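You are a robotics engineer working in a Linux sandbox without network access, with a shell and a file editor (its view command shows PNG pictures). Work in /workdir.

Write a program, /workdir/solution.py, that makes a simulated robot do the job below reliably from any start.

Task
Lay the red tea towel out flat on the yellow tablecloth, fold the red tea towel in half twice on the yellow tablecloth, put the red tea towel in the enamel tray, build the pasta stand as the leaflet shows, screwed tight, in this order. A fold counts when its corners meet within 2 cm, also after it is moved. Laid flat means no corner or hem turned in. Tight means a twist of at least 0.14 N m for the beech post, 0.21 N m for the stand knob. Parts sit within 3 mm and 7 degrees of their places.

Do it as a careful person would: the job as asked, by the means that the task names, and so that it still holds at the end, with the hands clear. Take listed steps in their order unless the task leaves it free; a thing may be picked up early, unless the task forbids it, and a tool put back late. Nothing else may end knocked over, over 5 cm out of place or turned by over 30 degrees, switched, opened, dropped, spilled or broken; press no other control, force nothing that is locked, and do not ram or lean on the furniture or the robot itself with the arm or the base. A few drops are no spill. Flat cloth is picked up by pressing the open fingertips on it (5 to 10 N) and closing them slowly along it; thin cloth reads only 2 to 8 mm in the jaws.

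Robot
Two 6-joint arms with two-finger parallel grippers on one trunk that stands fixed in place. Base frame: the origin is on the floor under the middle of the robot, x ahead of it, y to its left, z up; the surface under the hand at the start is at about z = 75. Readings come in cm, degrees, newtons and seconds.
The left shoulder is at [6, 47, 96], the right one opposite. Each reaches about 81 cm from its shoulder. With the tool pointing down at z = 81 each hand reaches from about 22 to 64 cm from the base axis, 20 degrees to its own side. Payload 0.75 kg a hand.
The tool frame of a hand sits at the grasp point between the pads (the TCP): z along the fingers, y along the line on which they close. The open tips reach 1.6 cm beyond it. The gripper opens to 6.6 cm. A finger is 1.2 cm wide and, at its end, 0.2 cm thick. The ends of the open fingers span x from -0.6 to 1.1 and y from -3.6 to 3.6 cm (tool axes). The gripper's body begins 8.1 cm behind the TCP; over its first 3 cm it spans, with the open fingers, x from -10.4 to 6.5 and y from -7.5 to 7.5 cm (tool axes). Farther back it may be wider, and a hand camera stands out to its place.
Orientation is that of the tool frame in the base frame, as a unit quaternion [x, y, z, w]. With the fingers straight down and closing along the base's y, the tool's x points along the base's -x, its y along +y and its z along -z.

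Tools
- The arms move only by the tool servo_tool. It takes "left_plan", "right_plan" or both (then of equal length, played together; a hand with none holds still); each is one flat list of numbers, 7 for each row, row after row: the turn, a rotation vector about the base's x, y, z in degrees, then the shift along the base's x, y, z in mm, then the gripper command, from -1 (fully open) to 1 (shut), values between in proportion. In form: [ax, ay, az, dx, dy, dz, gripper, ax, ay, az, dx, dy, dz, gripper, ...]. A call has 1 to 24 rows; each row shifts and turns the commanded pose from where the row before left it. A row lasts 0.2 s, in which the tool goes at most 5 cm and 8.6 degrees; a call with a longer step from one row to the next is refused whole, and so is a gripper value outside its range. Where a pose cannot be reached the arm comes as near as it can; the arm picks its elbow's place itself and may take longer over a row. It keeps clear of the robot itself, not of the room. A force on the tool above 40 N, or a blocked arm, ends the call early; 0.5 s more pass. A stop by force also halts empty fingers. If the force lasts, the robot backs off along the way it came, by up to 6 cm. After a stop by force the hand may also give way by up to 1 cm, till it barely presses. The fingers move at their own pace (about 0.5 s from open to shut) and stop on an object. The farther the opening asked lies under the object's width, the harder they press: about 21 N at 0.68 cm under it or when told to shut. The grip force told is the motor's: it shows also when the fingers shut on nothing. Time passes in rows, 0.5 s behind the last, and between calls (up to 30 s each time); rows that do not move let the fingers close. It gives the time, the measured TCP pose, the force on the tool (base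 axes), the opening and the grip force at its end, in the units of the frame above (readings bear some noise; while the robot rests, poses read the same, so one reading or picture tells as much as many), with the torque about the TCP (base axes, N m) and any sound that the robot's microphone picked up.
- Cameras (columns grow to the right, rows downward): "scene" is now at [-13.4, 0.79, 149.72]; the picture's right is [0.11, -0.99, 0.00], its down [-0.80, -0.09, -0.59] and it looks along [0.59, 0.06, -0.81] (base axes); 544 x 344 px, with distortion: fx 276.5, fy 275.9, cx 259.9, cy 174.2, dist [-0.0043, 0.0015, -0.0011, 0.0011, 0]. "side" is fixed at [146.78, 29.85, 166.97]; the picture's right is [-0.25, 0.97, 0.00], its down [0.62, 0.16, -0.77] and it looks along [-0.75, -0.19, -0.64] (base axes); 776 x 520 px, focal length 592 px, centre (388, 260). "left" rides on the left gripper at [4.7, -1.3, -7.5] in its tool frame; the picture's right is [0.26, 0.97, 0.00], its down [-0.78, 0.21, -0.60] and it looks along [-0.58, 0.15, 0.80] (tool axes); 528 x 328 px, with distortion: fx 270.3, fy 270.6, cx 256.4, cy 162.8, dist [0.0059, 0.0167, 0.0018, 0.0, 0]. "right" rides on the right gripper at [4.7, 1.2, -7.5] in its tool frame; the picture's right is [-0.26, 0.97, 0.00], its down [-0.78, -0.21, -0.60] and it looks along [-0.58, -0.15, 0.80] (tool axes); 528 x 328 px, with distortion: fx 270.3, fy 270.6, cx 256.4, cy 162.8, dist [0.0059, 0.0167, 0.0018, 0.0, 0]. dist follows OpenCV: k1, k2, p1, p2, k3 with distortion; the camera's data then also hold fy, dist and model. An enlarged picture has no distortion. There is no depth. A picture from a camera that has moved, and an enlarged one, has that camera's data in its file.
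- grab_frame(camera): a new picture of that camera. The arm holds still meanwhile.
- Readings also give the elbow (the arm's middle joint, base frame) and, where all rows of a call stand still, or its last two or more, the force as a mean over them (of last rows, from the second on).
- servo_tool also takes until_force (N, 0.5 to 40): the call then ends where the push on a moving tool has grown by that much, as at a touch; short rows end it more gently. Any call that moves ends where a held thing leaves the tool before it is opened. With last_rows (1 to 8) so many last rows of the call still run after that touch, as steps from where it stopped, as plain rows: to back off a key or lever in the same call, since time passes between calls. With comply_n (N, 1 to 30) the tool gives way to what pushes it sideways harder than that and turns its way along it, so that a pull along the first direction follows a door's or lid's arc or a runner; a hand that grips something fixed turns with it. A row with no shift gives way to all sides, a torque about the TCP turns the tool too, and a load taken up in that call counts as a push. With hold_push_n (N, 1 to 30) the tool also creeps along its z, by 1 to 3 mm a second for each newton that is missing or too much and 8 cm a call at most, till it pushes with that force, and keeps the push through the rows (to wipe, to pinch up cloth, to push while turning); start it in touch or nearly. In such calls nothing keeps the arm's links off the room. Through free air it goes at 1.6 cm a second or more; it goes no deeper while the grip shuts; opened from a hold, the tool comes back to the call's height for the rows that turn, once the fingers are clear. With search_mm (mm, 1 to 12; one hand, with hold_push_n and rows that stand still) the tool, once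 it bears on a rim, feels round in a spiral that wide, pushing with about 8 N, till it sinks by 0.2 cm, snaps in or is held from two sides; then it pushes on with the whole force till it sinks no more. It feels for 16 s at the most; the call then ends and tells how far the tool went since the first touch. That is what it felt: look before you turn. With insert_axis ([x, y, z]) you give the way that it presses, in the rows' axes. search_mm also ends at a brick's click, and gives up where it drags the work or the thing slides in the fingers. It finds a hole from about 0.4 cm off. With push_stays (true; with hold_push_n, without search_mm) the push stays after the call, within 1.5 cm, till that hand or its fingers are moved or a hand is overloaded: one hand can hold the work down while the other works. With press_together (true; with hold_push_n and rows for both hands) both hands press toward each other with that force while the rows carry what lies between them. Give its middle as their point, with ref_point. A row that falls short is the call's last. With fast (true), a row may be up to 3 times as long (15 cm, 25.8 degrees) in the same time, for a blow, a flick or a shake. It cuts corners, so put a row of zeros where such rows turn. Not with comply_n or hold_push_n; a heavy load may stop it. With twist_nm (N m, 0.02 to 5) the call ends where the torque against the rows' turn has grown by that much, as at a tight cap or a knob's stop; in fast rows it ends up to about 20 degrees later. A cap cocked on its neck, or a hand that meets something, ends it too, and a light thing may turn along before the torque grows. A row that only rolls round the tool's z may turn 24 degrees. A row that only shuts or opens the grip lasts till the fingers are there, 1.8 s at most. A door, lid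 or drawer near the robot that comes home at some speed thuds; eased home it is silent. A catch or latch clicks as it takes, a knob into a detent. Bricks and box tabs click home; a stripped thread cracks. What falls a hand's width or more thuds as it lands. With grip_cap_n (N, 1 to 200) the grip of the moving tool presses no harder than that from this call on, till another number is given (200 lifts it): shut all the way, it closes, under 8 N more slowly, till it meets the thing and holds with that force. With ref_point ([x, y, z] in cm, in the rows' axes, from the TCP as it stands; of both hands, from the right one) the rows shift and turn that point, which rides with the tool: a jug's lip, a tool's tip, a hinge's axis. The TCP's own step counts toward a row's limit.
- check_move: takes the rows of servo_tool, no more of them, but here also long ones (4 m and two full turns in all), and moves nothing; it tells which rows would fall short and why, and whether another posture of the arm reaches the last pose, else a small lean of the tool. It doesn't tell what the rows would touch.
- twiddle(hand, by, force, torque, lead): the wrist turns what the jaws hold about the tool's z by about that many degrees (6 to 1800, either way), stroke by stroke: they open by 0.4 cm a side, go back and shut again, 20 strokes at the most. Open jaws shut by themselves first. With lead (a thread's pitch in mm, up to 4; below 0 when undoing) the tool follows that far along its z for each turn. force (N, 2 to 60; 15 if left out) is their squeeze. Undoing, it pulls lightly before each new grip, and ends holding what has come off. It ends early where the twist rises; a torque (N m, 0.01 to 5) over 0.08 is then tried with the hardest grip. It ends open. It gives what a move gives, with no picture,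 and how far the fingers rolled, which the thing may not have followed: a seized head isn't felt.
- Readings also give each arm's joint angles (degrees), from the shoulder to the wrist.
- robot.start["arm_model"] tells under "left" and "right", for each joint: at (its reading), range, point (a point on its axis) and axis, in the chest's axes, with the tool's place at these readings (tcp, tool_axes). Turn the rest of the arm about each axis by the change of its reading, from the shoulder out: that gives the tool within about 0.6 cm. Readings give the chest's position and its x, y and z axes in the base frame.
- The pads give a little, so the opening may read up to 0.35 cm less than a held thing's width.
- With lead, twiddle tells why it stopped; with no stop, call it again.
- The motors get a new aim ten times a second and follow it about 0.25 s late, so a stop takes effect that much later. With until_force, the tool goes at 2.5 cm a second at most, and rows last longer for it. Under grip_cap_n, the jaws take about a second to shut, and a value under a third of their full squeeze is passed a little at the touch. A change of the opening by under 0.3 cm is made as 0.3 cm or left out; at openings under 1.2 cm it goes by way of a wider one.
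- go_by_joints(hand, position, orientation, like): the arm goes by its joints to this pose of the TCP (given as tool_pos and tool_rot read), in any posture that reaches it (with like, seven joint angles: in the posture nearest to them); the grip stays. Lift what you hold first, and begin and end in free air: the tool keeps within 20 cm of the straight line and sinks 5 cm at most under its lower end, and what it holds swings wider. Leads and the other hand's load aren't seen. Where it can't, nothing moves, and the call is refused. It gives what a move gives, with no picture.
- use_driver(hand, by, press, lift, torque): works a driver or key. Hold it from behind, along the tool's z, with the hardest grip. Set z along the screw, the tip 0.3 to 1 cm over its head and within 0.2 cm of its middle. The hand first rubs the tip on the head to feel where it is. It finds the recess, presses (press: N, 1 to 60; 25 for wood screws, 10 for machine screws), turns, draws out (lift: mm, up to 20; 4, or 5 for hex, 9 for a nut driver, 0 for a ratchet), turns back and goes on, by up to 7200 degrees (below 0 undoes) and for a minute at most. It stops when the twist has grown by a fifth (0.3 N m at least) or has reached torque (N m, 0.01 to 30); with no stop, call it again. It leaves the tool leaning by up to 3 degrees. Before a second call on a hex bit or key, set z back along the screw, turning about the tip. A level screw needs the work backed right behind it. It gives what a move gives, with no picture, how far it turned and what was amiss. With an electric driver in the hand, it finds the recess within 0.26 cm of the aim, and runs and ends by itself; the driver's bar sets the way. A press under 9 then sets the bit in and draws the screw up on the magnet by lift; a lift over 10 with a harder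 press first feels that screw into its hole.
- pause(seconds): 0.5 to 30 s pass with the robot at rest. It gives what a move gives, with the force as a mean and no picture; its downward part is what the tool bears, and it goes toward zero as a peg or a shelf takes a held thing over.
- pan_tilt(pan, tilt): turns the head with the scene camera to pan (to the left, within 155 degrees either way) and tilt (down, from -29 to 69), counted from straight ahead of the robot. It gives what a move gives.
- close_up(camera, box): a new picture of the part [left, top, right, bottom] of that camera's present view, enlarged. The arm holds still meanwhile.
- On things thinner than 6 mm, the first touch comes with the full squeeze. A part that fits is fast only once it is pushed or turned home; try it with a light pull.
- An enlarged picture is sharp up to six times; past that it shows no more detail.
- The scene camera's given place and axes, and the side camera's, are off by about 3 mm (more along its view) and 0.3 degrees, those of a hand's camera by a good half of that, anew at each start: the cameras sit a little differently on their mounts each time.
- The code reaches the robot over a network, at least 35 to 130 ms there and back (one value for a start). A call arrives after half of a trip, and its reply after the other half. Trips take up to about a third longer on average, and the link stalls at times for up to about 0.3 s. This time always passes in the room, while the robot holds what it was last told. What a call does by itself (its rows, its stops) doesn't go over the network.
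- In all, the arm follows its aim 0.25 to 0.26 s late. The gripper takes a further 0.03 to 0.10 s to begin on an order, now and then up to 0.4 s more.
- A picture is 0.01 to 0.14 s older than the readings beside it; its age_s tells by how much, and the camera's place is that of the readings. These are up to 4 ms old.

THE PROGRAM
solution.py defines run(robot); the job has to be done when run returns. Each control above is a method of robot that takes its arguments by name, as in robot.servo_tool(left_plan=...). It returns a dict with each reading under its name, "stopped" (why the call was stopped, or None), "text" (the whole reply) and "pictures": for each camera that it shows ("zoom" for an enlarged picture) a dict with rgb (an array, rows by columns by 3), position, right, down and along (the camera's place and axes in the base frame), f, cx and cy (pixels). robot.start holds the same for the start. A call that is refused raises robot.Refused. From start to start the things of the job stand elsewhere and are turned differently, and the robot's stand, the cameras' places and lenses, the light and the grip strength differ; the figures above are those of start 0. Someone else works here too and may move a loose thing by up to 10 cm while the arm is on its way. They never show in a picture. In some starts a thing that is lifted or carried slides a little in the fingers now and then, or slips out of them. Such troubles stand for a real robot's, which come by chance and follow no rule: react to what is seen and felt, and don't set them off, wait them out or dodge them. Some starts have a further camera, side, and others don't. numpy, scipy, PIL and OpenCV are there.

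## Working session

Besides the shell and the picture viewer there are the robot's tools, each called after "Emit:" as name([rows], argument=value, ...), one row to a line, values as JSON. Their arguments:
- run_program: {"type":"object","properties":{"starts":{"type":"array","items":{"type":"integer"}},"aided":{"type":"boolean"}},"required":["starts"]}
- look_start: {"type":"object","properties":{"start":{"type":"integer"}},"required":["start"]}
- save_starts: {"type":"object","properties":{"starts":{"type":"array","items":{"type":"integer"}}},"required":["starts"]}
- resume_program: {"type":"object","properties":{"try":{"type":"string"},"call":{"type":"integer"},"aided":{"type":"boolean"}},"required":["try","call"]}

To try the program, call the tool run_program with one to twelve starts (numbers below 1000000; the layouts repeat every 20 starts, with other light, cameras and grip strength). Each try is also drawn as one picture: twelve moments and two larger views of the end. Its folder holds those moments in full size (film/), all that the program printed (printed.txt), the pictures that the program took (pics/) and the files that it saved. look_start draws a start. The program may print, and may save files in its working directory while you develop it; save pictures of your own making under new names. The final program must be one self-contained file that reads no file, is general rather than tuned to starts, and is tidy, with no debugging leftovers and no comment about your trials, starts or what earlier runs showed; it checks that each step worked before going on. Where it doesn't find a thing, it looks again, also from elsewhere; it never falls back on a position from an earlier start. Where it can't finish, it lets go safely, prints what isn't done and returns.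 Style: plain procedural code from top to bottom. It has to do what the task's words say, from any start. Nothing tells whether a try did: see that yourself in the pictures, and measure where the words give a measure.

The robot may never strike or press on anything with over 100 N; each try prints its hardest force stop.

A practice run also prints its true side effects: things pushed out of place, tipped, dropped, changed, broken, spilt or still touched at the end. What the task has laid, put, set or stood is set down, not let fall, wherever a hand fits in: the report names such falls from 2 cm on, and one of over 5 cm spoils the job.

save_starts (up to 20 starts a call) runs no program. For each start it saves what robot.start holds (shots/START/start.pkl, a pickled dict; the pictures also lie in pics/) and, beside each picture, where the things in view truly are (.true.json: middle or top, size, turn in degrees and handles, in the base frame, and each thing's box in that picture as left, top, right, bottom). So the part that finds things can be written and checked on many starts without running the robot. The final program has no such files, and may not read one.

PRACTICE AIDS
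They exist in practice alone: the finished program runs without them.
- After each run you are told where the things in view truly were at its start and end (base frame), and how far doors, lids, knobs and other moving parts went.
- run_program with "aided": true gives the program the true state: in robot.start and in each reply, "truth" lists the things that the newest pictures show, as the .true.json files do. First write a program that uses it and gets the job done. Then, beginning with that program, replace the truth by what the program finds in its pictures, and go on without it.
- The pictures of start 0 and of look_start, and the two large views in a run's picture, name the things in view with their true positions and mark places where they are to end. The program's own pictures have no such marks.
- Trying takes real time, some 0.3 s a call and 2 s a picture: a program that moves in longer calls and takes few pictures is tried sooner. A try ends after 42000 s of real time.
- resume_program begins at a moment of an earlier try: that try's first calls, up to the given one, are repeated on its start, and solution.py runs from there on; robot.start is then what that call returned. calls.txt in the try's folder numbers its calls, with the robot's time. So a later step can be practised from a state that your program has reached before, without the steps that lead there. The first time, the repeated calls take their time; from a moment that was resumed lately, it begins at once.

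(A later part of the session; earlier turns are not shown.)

View /workdir/tmp/m.png

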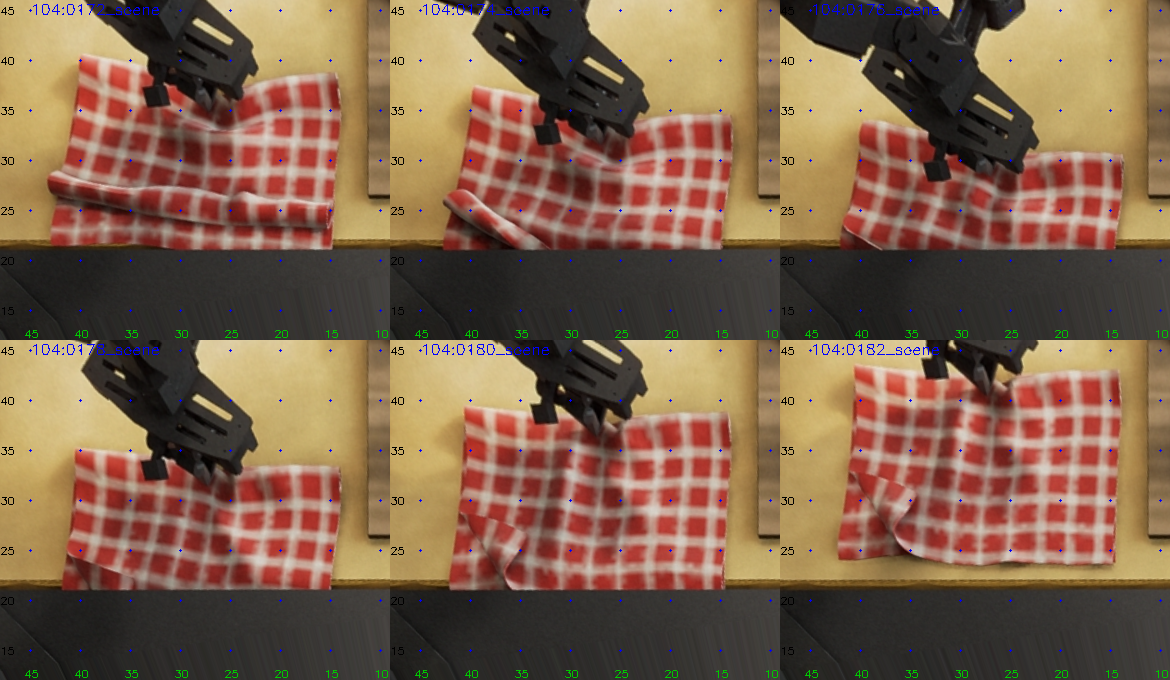

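```bash
cd /workdir && wc -l src/*.py | tail -60 && cat src/towel.py
```

```text
    57 src/dev.py
    34 src/e1.py
    30 src/e10.py
    36 src/e11.py
    31 src/e12.py
    25 src/e13.py
    21 src/e14.py
    37 src/e15.py
    42 src/e16.py
    22 src/e17.py
    49 src/e18.py
    43 src/e19.py
    28 src/e2.py
    27 src/e20.py
    26 src/e21.py
     5 src/e22.py
    14 src/e23.py
     7 src/e24.py
     9 src/e25.py
     5 src/e26.py
    17 src/e27.py
     8 src/e28.py
    11 src/e29.py
    33 src/e3.py
    15 src/e30.py
    16 src/e31.py
     6 src/e32.py
    20 src/e33.py
     9 src/e34.py
    15 src/e35.py
     4 src/e36.py
     7 src/e37.py
    71 src/e38.py
    12 src/e39.py
    40 src/e4.py
    71 src/e5.py
    56 src/e6.py
    24 src/e7.py
    23 src/e8.py
    25 src/e9.py
    35 src/exp1.py
    26 src/exp2.py
    40 src/main.py
   222 src/parts.py
    13 src/s1.py
     5 src/s10.py
     8 src/s2.py
    27 src/s3.py
     8 src/s4.py
    16 src/s5.py
    14 src/s6.py
    44 src/s7.py
    11 src/s8.py
    10 src/s9.py
   597 src/stand.py
     5 src/t1.py
   546 src/towel.py
   355 src/vision.py
    58 src/x.py
  3729 total


# ---------------------------------------------------------------- handling the towel

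FINGERTIP = vec(0.35, 0, TIP)
INSET = 1.6  # how far from its ends an edge is held
BITE = {1: 4.7, 2: 5.0}
ASKEW = -6
SLACK = 1.6
SQUEEZE = 8  # N; a harder grip snags the cloth


def fingertips(hand, point, height, yaw, tilted=False):
    """The tool pose with the fingertips at that height over point, closing across yaw; the fingers lean only as far as the reach asks."""
    point = at_height(point, TABLE + height)
    out, tilt = bearing(point - shoulder(hand)), tilted * np.clip(32 - 3.5 * np.hypot(max(point[0] - S["edge"], 0), max(height - 2, 0)), 0, 32)
    toward = out + wrap(yaw - out, 180) * (height < 1 or tilted)
    least = 3 * max(height - 38, 0) - 3 * max(21 - apart(point, shoulder(hand)), 0) * (1 < height < 15 and not tilted)
    for lean in range(32 if hand == "right" and height < 1 else int(least), 84, 2):
        R = rot((0, tilt, 0)) @ rot(lean * heading(toward - 90)) @ tool(yaw)
        if norm(point - R @ (FINGERTIP + 20 * UP) - shoulder(hand)) < REACH - np.clip(1.7 - height / 12, 1, 1.5):
            break
    return point - R @ FINGERTIP, R


def tips(hand):
    p, R = pose(hand)
    return p + R @ FINGERTIP


def yaw_of(hand):
    return bearing(pose(hand)[1][:, 1]) - 90


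def on_table(x, y):
    """A place on the tablecloth, counted from the table's edge and from the board with the stand's parts."""
    return vec(S["edge"] + x, S["board"] + y, TABLE)


def hover(goals, opening):
    """Brings the fingertips to just above the towel, {hand: the pose 0.7 cm over it}, and makes sure that it still lies as last seen."""
    goals = {hand: (p - 0.7 * at_height(R[:, 2], 0), R) for hand, (p, R) in goals.items()}
    travel({hand: (p + 4 * UP, R) for hand, (p, R) in goals.items()}, TABLE + 8, opening=opening)
    need(not vacated(S["towel"]), "the towel has been moved")
    reach(goals, 0.5, 2.0)


def bear(plans, push, **options):
    """Plays rows, {hand: rows}, while the fingertips keep up a push on the cloth."""
    stopped = call("servo_tool", **{hand + "_plan": rows for hand, rows in plans.items()}, hold_push_n=push, insert_axis=[0, 0, -1], **options)["stopped"]
    hs('bear')
    for hand in plans:
        pushed(hand, -UP)
    return not stopped


def press(slopes, push):
    """Presses the open fingertips on the cloth, and turns each hand till its closing line has its slope, {hand: degrees}."""
    for k in range(4):
        lines = {hand: pose(hand)[1][:, 1] for hand in slopes}
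        turns = {hand: turn_onto(y, unit(at_height(y, 0)) + np.radians(slopes[hand]) * UP) for hand, y in lines.items()}
        if k and all(norm(rotvec(turns[hand])) < 0.4 and S["force"][hand][2] > 0.7 * push for hand in slopes):
            break
        bear({hand: row((ORIGIN, LEVEL), (ORIGIN, turn), S["grip"][hand]) + still([S["grip"][hand]] * (2 if k else 4))
              for hand, turn in turns.items()}, push, push_stays=True)


def close_along(drifts, push, gentle, lead):
    """Shuts the pressed fingers slowly, those of the gentle hands with less force; each hand goes along by its drift for each cm that they shut."""
    for _ in range(3):
        start = max(S["opening"][hand] for hand in drifts)
        openings = [start, *np.arange(start - 0.55, 1.2, -0.55), 0]
        plans = {hand: [row((ORIGIN, LEVEL), ((a - max(b, 0.6) + 2 * lead * (a == start)) * drift, LEVEL), max(b, 1.25 * (hand in gentle)))
                        for a, b in zip(openings, openings[1:])] for hand, drift in drifts.items()}
        if bear({hand: sum(rows, []) + [0.0] * 6 + rows[-1][6:] for hand, rows in plans.items()}, push):
            break
    if gentle:
        bear({hand: still([0] * 3) for hand in gentle}, 1.5, grip_cap_n=SQUEEZE)
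    S["grip"].update(dict.fromkeys(drifts, 0))


def unjam(hands):
    """Cloth that stands crosswise keeps the jaws from gripping; it falls in line when they open a little and shut again."""
    for _ in range(2):
        jammed = [hand for hand in hands if S["opening"][hand] > 0.45 + angle(pose(hand)[1][:, 2], -UP) / 120]
        if jammed:
            bear({hand: still([2.2, 0]) for hand in jammed}, 5)


def gather(edges, layers=1, gentle=(), bite=5.4):
    """Takes the cloth by its edge, {hand: (point, the way inward)}: one finger pins it that far in, and the other sweeps the edge up to that."""
    goals, slopes, gap = {}, {}, min(OPEN - bite, 1.3)
    for hand, (point, inward) in edges.items():
        yaw = bearing(inward) + (90 if angle(inward, heading(bearing(point - shoulder(max(edges))) - 60)) < 130 else -90)
        goals[hand] = fingertips(hand, point + (bite - gap) / 2 * inward, 0.7, yaw)
        slopes[hand] = max(0.8 * layers - 0.3, 0) * np.sign(goals[hand][1][:, 1] @ inward)
    hover(goals, bite + gap)
    press(slopes, 7)
    hs("pressed")
    close_along({hand: inward / 2 for hand, (_, inward) in edges.items()}, 7, gentle, 0.8 * (layers > 1))
    need(min(S["opening"][hand] for hand in edges) > 0.15, "a hand did not get hold of the towel")


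def stroke(path, turn=0.0):
    """The left hand presses its shut fingertips on the towel and slides it along the path, turning with it."""
    yaws = bearing(path[0] - shoulder("left")) + turn * np.linspace(-0.5, 0.5, len(path))
    hover({"left": fingertips("left", path[0], 0.7, yaws[0])}, 0)
    bear({"left": still([0] * 5)}, 4, push_stays=True)
    for point, yaw in [*zip(path[1:], yaws[1:]), (path[-1], yaws[-1])]:
        if apart(point, tips("left")) > 0.7:
            p, R = fingertips("left", point, 0.7, yaw)
            move("left", p + (tips("left")[2] - TABLE - 0.7) * UP, R, 0.9, rest=0, hold_push_n=4, insert_axis=[0, 0, -1], push_stays=True)
            pushed("left", -UP)
            hs('stroked')
    rise(["left"], TABLE + 5, rest=0)


def let_go(*hands, width=5.0):
    S["grip"].update(dict.fromkeys(hands, width))
    call("servo_tool", **{hand + "_plan": still([width]) for hand in hands}, grip_cap_n=200)


def aside(*hands):
    """Takes hands just out of the scene camera's view of the towel."""
    spots = dict(left=(vec(25, 13, -3), tool(25)), right=(vec(20, 35, -3), tool(70)))
    goals = {hand: (shoulder(hand) + p, R) for hand, (p, R) in spots.items() if hand in hands and norm(shoulder(hand) + p - pose(hand)[0]) > 3}
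    if goals:
        travel(goals, TABLE + 9, 4.7)


def let_down():
    """Sets down on the table what the hands may still hold of the towel, and takes them aside."""
    heights = {hand: tips(hand)[2] - TABLE for hand in HANDS if S["grip"][hand] == 0 and S["opening"][hand] > 0.08}
    if max(heights.values(), default=0) > 4.5:
        aside(*(hand for hand in HANDS if hand not in heights))
        by = (on_table(8, 11) - tips(max(heights))) * (max(heights.values()) > 12)
        carry({hand: [fingertips(hand, tips(hand) + by, h, yaw_of(hand)) for h in (height, 3)] for hand, height in heights.items()}, 3)
    if heights:
        let_go(*heights)
    aside(*HANDS)


def see_table():
    return look("scene", box_corners((20, 68), (4, 62), (TABLE,)))


def vacated(outline):
    """Whether bare tablecloth now shows within the outline of a thing."""
    bare = table_map(see_table(), outline[0, 2])["bare"]
    within = cv2.erode(filled(cells(outline), bare).astype(np.uint8), disc(0.6))
    log('vacated', within[bare].sum() * CELL ** 2)
    return within[bare].sum() * CELL ** 2 > 12


def towel_in(pic):
    """The towel's outline and middle, its corners counter-clockwise from the near right one, and the most that is missing of their tips."""
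    shown = table_map(pic)["towel"].astype(np.uint8)
    outline = S["towel"] = places(largest(shown))
    need(len(outline) > 100, "the towel is not to be seen")
    corners = places(four_corners(cells(outline)))
    corners, cut = sharp_corners(outline, np.roll(corners, -np.argmin(corners[:, 0] + corners[:, 1]), 0))
    middle = places(cv2.minMaxLoc(cv2.distanceTransform(shown, cv2.DIST_L2, 3))[3][::-1])
    tw('seen', corners)
    return dict(pic=pic, outline=outline, middle=middle, corners=corners, cut=cut)


def see_towel():
    let_down()
    return towel_in(see_table())


def see_tray():
    let_down()
    tray = tray_in(see_table())
    if not tray:
        park()
        tray = tray_in(look("scene", box_corners((20, 75), (25, 76), (TABLE,))))
    log('tray', tray)
    need(tray, "the tray is not to be seen")
    return tray


def area_in(outline):
    return cv2.contourArea(outline[:, :2].astype(np.float32))


def same_place(tray, other, within):
    return apart(tray[0], other[0]) < within and abs(wrap(tray[1] - other[1], 180)) < 5 * within


def move_tray(goal):
    """Slides the tray by its outer wall to the goal, and notes where it first stood."""
    tray = see_tray()
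    if not same_place(tray, goal, 2):
        (p0, R0), (p1, R1) = ((at_height(c + heading(yaw + 90) * TRAY[1] / 2, TABLE + RIM + 0.2), tool(yaw)) for c, yaw in (tray, goal))
        travel({"left": (p0 + 4 * UP, R0)}, TABLE + 10, opening=4)
        need(not vacated(rectangle(tray[0] + RIM * UP, tray[1], TRAY)), "the tray has been moved")
        reach({"left": (p0, R0)}, step=1.5)
        S.setdefault("home", tray)
        grip("left", 0)
        reach({"left": (p1 + 0.2 * UP, R1)}, step=1.2)
        let_go("left", width=4)
        need(same_place(see_tray(), goal, 2), "the tray did not come along")


def both(steps, step=2.5, exact=False, tilted=False, **options):
    """Both hands carry the towel; each step gives the places of the right and the left fingertips."""
    paths = {hand: [fingertips(hand, pair[k], pair[k][2] - TABLE, bearing(pair[1] - pair[0]) + S["twist"][hand], tilted) for pair in steps]
             for k, hand in enumerate(("right", "left"))}
    need(carry(paths, step, **options), "the towel slipped from a hand")
    for _ in range(2 * exact):
        hs('  exact?')
        paths = {hand: path[-1:] for hand, path in paths.items() if norm(pose(hand)[0] - path[-1][0]) > 0.4}
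        need(not paths or carry(paths, 1.0), "the towel slipped from a hand")


def both_tips():
    return np.array([tips("right"), tips("left")])


def raised(pair, x, height):
    """Two places on the table, moved ahead by x and lifted to height; either may differ between the two."""
    return np.c_[pair[:, 0] + x, pair[:, 1], np.zeros(2) + TABLE + height]


def take_edge(towel, bite, layers=1, rolled=False):
    """Both hands gather the near edge at its ends, the left of which may be rolled in, and lift it."""
    corners = towel["corners"]
    v = unit(corners[3] - corners[0])
    u = np.cross(v, UP)
    ahead, beside = (towel["outline"] - corners[0]) @ u, (towel["outline"] - corners[0]) @ v
    right = corners[0] + (INSET + beside[(abs(ahead - bite) < 1) & (beside < 4)].max(initial=0)) * v
    gather(dict(right=(right, u), left=(corners[3] - (INSET + 0.6 * rolled) * v, u)), layers, HANDS[:rolled], bite)
    unjam(HANDS[rolled:])
    hs('pinched')
    S["twist"] = {hand: wrap(yaw_of(hand) - bearing(tips("left") - tips("right"))) for hand in HANDS}
    held, back = both_tips(), min(both_tips()[:, 0].min() - S["edge"] - 0.5, 7)
    both([raised(held, -0.5, 1.5)], 1.2, rest=0)
    both([raised(held, -back / 2, 4.5), raised(held, -back, 6)], 1.2, True)


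def level_pair(x, y, span):
    return np.array([on_table(x, y), on_table(x, y + span)])


def spread(most):
    """Moves the left hand away from the right one till that feels the pull of the edge between them; returns the span at which it is just taut."""
    way, slack, pull = unit(at_height(tips("left") - tips("right"), 0)), S["force"]["right"], 0
    while apart(tips("left"), tips("right")) < most and pull < 2:
        need(not shift("left", 1.0 * way)["stopped"] and min(S["opening"].values()) > 0.08, "the towel slipped from a hand")
        pull = max((S["force"]["right"] - slack) @ way, 0)
        hs('spread')
    return apart(tips("left"), tips("right")) - pull / 8 + 0.1


# ---------------------------------------------------------------- laying flat and folding

FLING = ((10, 0.8, 37.5), (20, 1.6, 37.5), (25, 2, 37.2), (25, 2, 34.5), (22, 2, 27), (18, 2, 20), (13, 2, 14), (9, 2, 9), (5, 1.5, 5.5), (1.5, 1.5, 4), (-2, 1.5, 3.8))
TURN = ((27.4, 28), (33.5, 25.3), (37.3, 21), (37.5, 16))


def is_flat(towel):
    short = np.tile(TOWEL, 2) - sides_of(towel["corners"])
    log('flat?', short, towel["cut"], area_in(towel["outline"]) / np.prod(TOWEL))
    return towel["cut"] < 0.9 and short.max() < 2.2 and area_in(towel["outline"]) > 0.9 * np.prod(TOWEL)


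def lies_along(towel):
    """Whether the towel lies at about its full length, with a short edge toward the robot."""
    corners = towel["corners"]
    return (sides_of(corners) > (29.5, 0, 25, 11)).all() and abs(bearing(corners[1] - corners[0])) < 45


def tip_of(towel, way):
    """The point of the towel that lies farthest that way, and the way inward from it."""
    outline = towel["outline"]
    tip = outline[np.argmax(outline @ way)]
    return tip, unit(outline[abs(np.linalg.norm(outline - tip, axis=1) - 5) < 1].mean(0) - tip)


def draw_out(by):
    """Lifts the towel by what the left hand holds and lays it down trailing, that far off its usual place; returns the tip that hung lowest."""
    held, yaw, start = tips("left"), yaw_of("left"), on_table(-1.5, 8) + by
    up = [(held, 3, yaw), (0.7 * held + 0.3 * start, 25, yaw), (0.2 * held + 0.8 * start, 46, 90), (start, 46, 90)]
    for way in (up, [(start + run * heading(8), 46 - 0.9 * run, 100) for run in (23, 47)]):
        need(carry({"left": [fingertips("left", *at) for at in way]}, rest=4), "the towel slipped from the hand")
    hs('rope')
    return tip_of(towel_in(see_table()), heading(190))


def take_diagonal(towel):
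    """Gets two opposite corners out of a heap: what hangs lowest is a corner, and what hangs lowest from a corner is the opposite one."""
    way, by, goal = heading(np.random.uniform(-60, 20)), ORIGIN, on_table(4, 2)
    gather(dict(left=(towel["middle"] - 2.4 * way, way)), 0, HANDS, 5.7)
    for k in range(7):
        tip, inward = draw_out(by)
        if k == 0 or apart(tip, tips("left")) < 36 + 4 * (S["opening"]["left"] > 0.33):
            gather(dict(left=tip_of(see_towel(), heading(190 + 35 * (-1) ** k))), 1, HANDS)
            by = ORIGIN
        elif apart(tip, goal) > 3:
            by = by + goal - tip
        else:
            return gather(dict(right=(tip, heading(np.clip(bearing(inward), -10, 12)))), 1, HANDS)
    raise Failed("no corner of the towel came free")


def take_corners(towel):
    """Lays the towel down from its diagonal, which shows its other corners, and takes the one next to the right hand's."""
    take_diagonal(towel)
    hs('pinched')
    S["twist"] = dict.fromkeys(HANDS, 0)
    ways = dict(right=((tips("right"), 4), (on_table(6, 4), 26), (on_table(4.5, 2.5), 31)), left=((on_table(41, 14), 8), (on_table(36, 20), 26), (on_table(24, 34), 31)))
    need(carry({hand: [fingertips(hand, *at, 95) for at in way] for hand, way in ways.items()}), "the towel slipped from a hand")
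    both([raised(level_pair(4.5, 2.5, 39), 0, 31)], rest=5)
    sv('diag')
    both([raised(level_pair(4.5, 2.5, span), x, height) for span, x, height in ((39, 0, 25), (39, 9, 14), (33, 17, 6))])
    let_go("left")
    aside("left")
    gather(dict(left=tip_of(towel_in(see_table()), heading(215))), 1, HANDS)
    hs('pinched')
    need(carry({"left": [fingertips("left", tips("left") + vec(4, 3, 0), 8, 100)]}), "the towel slipped from the hand")


def fling_out():
    """Hangs the towel by the edge that the hands hold and swings it out onto the tablecloth, so that this edge falls over the table's."""
    pair = level_pair(3.7, 3, min(apart(*both_tips()), 20))
    both([raised(pair, 8, 14), raised(pair, 8, 28), raised(pair, 0, 37.5)], 3.5)
    pair[1] = pair[0] + vec(-1, spread(TOWEL[1] - 3.5), 0)
    both([raised(pair, 0, 37.5)], 1.5)
    call("pause", seconds=1.0)
    hs('hang'); tw('hang', None, 0)
    both([raised(pair + vec(0, y, 0), x, height) for x, y, height in FLING], 14.5, fast=True)
    let_go(*HANDS)
    attempt(draw_up, TOWEL[0])


def draw_on(corners, by):
    """Draws the towel away from the robot by the middle of its far edge."""
    start = corners[1:3].mean(0) - 1.5 * np.cross(unit(corners[2] - corners[1]), UP)
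    stroke([start, start + np.clip(by, 2, 12) * heading(0)])


def draw_up(length):
    """Draws the towel's near edge up over the table's edge, which turns out hems and corners."""
    corners = see_towel()["corners"]
    draw_on(corners, S["edge"] + 2.5 + length * unit(corners[2] - corners[1])[1] - corners[1:3, 0].min())


def inside_corner(corners, k):
    return corners[k] + 2 * (unit(corners[k - 1] - corners[k]) + unit(corners[k - 3] - corners[k]))


def bring_near():
    """Slides the towel till both hands can take its near edge, and returns what is seen of it then."""
    goal = on_table(3.2, 2.6)
    for _ in range(5):
        towel = see_towel()
        corners = towel["corners"]
        if corners[::3, 0].min() < goal[0] - 1.9:
            draw_on(corners, goal[0] + 1 - corners[::3, 0].min())
        elif apart(corners[0], shoulder("right")) > apart(goal, shoulder("right")) + 1.5 or corners[0, 1] < goal[1] - 1.6:
            stroke(inside_corner(corners, 0) + np.array([ORIGIN, goal - corners[0]]), -np.clip(bearing(corners[1] - corners[0]), -35, 35))
        else:
            return towel
    raise Failed("the towel is not where both hands reach it")


def lay_flat():
    """Shakes the towel out by its near edge; if that is not free, or three such shakes have not helped, by two corners."""
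    towel = see_towel()
    if not (lies_along(towel) and is_flat(towel)):
        S["shakes"] = (S.get("shakes", 0) + 1) % 4 * lies_along(towel)
        if S["shakes"]:
            take_edge(bring_near(), 5.4, rolled=True)
        else:
            take_corners(towel)
        fling_out()
        towel = see_towel()
        need(lies_along(towel) and is_flat(towel), "the towel does not lie flat")
    checkpoint('flat')
    return towel


def slide(corners, goal, turn):
    """Strokes the towel till its far right corner is at goal; the fingers press where that also turns it by about that much."""
    middle, best = corners.mean(0), (np.inf, None)
    inner = np.array([inside_corner(corners, k) for k in range(4)])
    for start in np.linspace(np.linspace(inner[0], inner[1], 17), np.linspace(inner[3], inner[2], 17), 25).reshape(-1, 3):
        end, arm = goal + rot(turn * UP) @ (start - corners[1]), start - middle
        off = np.radians(wrap(bearing(end - start) - bearing(arm)))
        turned = off - 2 * np.arctan(np.tan(off / 2) * np.exp(-norm(end - start) * norm(arm) / (norm(arm) ** 2 + (0.29 * apart(*corners[::2])) ** 2)))
        ahead = ((corners - start) @ unit(end - start)).max()
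        cost = abs(np.degrees(turned) - turn) + 0.7 * max(ahead - 12, 0) + 0.05 * ahead + max(apart(start, shoulder("left")) - 55, 0)
        if end[0] > S["edge"] + 2.2 and cost < best[0]:
            best = cost, [start, end]
    log("slide", turn, best[0], *np.ravel(best[1] or [])[[0, 1, 3, 4]])
    need(best[1], "the towel cannot be slid into place")
    stroke(best[1], np.clip(turn, -35, 35))


def push_out(length):
    """Slides the towel out over the table's edge, a little askew, till the right hand reaches its far edge; returns what is seen of it then."""
    for _ in range(6):
        towel = see_towel()
        corners = towel["corners"]
        yaw = bearing(corners[2] - corners[1]) - 90
        centre = shoulder("right") + 2.3 * heading(yaw) + 11 * heading(yaw + 90)
        goal = on_table(0, 0.9)
        goal[0] = min(centre[0] + np.sqrt(max((REACH - 2.3) ** 2 - (goal[1] - centre[1]) ** 2, 0)), S["edge"] + 0.7 * length)
        lying = (goal[0] - S["edge"] + (corners[2, 0] - corners[1, 0]) / 2) / heading(yaw)[0]
        log('out', yaw, goal, lying / length, apart(corners[1], centre))
        if abs(yaw + 3) > 9 or corners[1, 0] > goal[0] + (17 if lying > 0.46 * length else 5):
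            slide(corners, on_table(np.clip(corners[1, 0] - S["edge"] - 11, 0.78 * length, length + 2), 0.9), ASKEW - yaw)
        elif corners[1, 0] > goal[0] + 5:
            slide(corners, goal - vec(0.3, 0.7, 0), np.clip(ASKEW - yaw, -4, 0))
        elif apart(corners[1], centre) > REACH - 1.3 or corners[1, 1] < S["board"]:
            stroke(inside_corner(corners, 1) + np.array([ORIGIN, goal - corners[1]]))
        else:
            return towel
    raise Failed("the towel is not where both hands reach it")


def sides_at(towel, back):
    """Where the towel's right and left side are, that far from its far edge."""
    corners, outline = towel["corners"], towel["outline"]
    v = unit(corners[2] - corners[1])
    across = outline[abs((outline - corners[1]) @ np.cross(UP, v) - back) < 1]
    right = (across - corners[1:3].mean(0)) @ v < 0
    need(right.any() and not right.all(), "the towel's sides are not to be seen")
    return np.array([across[right].mean(0), across[~right].mean(0)])


def take_far_edge(towel, layers):
    """Both hands gather the far edge at its ends; returns the span between them."""
    corners = towel["corners"]
    v = unit(corners[2] - corners[1])
    inward = np.cross(UP, v)
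    pair = corners[1] + np.outer((sides_at(towel, 3) - corners[1]) @ v + vec(INSET, -2 * INSET), v)
    for point in pair:
        point += inward * (((towel["outline"] - point) @ inward)[abs((towel["outline"] - point) @ v) < 0.7].min() - 0.1)
    log('planned', pair[:, :2].ravel())
    gather(dict(right=(pair[0], inward), left=(pair[1], inward)), layers, bite=BITE[layers])
    hs('shut')
    unjam(HANDS)
    hs('pinched'); tw('pinched'); log('lean', angle(pose('right')[1][:, 2], -UP))
    S["twist"] = dict.fromkeys(HANDS, 0)
    return min(apart(*pair), (tips("left") - tips("right")) @ v + 0.3)


def near_corners():
    """The corners of the end that trails from the hands."""
    outline = towel_in(see_table())["outline"]
    return np.array([outline[outline @ way < (outline @ way).min() + 0.15].mean(0) - 0.2 * way for way in (heading(40), heading(-45))])


def lay_over(towel, length, layers):
    """Lifts the far edge, draws the near end up onto the table by it, and lays it on that end."""
    span, bite = take_far_edge(towel, layers), BITE[layers]
    pair = level_pair(0, INSET + 1.6, span)
    both([raised(both_tips(), 0.5, 1.5), raised(both_tips(), 2, 5), raised(pair, length - 8, 10.5)], 1.2, True)
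    near = near_corners()
    hs('drawn'); tw('drawn'); errs('drawn'); log('near', near[:, :2].ravel(), 'span', span); checkpoint('drawn%d' % layers)
    v = unit(near[1] - near[0])
    pair = near[1] - np.outer(2 * INSET + vec(span, 0), v)
    u, top = unit(at_height(both_tips().mean(0), TABLE) - pair.mean(0)), length / 2 - bite - SLACK
    arc = [(length / 2 - back * top, up * top) for back, up, _ in map(heading, (95, 75, 50, 25))]
    both([raised(pair + along * u, 0, height) for along, height in (*arc, (4.8 - 0.5 * layers, 1.2))], 1.2, True)
    hs('low'); tw('low')
    let_go(*HANDS, width=2.2)
    tw('open')
    follow(lines({hand: [(pose(hand)[0] + by, pose(hand)[1]) for by in (2 * UP - 0.8 * u, 7 * UP - 2 * u)] for hand in HANDS}, 1.2), dict.fromkeys(HANDS, 3.2), rest=0)


def turn_out_hem(length):
    """The edge that was held lies rolled up; it unrolls when the folded towel is slid out over the table's edge and back."""
    corners = see_towel()["corners"]
    errs('released'); checkpoint('released')
    start = corners[1:3].mean(0) - 2 * heading(0)
    out = start - min(corners[1:3, 0].max() - length + 10 - S["edge"], start[0] - S["edge"] - 2) * heading(0)
    stroke([start, out, start + (S["edge"] + 2.5 + length - corners[1:3, 0].min()) * heading(0)])


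def measures(towel, *size):
    """The towel, which has to have that length and width."""
    log('sides', sides_of(towel["corners"]), towel["cut"], area_in(towel["outline"]) / np.prod(size)); errs('now')
    need(abs(sides_of(towel["corners"]) - np.tile(size, 2)).max() < 2.5, "the towel does not lie evenly")
    return towel


def fold(length, width, layers):
    """Folds the towel in half, with the crease at its far side."""
    measures(see_towel(), length, width)
    lay_over(push_out(length), length, layers)
    turn_out_hem(length / 2)


def turn_round():
    """Drags the once folded towel round by the left end of its crease, till its right side faces the robot."""
    corners = measures(see_towel(), TOWEL[0] / 2, TOWEL[1])["corners"]
    stroke([inside_corner(corners, 2), *(on_table(*at) for at in TURN)], -60)


def draw_into_tray():
    """Takes the folded towel by the middle of its crease and draws it round in a bow and over the tray's rim."""
    corners = measures(see_towel(), TOWEL[1] / 2, TOWEL[0] / 2)["corners"]
    (middle, yaw), out = see_tray(), np.cross(unit(corners[2] - corners[1]), UP)
    gather({"left": (corners[1:3].mean(0), -out)}, 4, bite=5.7)
    hs('pinched'); errs('gathered')
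    start, ahead, side = at_height(tips("left"), TABLE), heading(yaw + 90), heading(yaw)
    bend = max((middle - start) @ side, 6)
    bow = np.array([start, start + bend * out, start + bend * (out + ahead)])
    path = [(start + 1.5 * out, 2, out)]
    path += [(vec((1 - t) ** 2, 2 * t * (1 - t), t ** 2) @ bow, 6, (1 - t) * out + t * ahead) for t in (0.25, 0.5, 0.75, 1)]
    path += [(middle + by * ahead, height, ahead) for by, height in ((-15, 7), (-9, 7.5), (0, 6.5), (2.5, 3.5), (3.5, 2))]
    need(carry({"left": [fingertips("left", point, height, bearing(way) - 90) for point, height, way in path]}, 1.5), "the towel slipped from the hand")
    let_go("left", width=3.5)
    move("left", pose("left")[0] + 2.5 * ahead + UP, rest=0)
    rise(["left"], TABLE + 10, rest=0)
    middle, yaw = see_tray()
    outline = places(largest(table_map(see_table(), TABLE + 1)["towel"]))
    tw('in'); errs('in'); sz('in', middle, 13); log(abs((outline - middle) @ rot(yaw * UP)).max(0))
    need(len(outline) and (abs((outline - middle) @ rot(yaw * UP))[:, :2] < vec(*TRAY) / 2 + 1).all(), "the towel is not in the tray")


def fold_and_stow():
    attempt(lay_flat, tries=8)
    attempt(fold, *TOWEL, 1)
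    checkpoint('fold1')
    attempt(turn_round)
    attempt(fold, TOWEL[1], TOWEL[0] / 2, 2)
    checkpoint('fold2')
    attempt(draw_into_tray)


def tidy_towel():
    """Slides the tray aside to make room for the towel's steps, and back after them."""
    let_down()
    S["edge"], S["board"] = free_area(table_map(see_table(), TABLE))
    log('edge', S["edge"], S["board"])
    attempt(move_tray, (on_table(24, TOWEL[1] + 10.7 + TRAY[1] / 2), 0))
    try:
        attempt(fold_and_stow, tries=2)
    finally:
        if "home" in S:
            attempt(move_tray, S["home"])
    checkpoint('towel')
```

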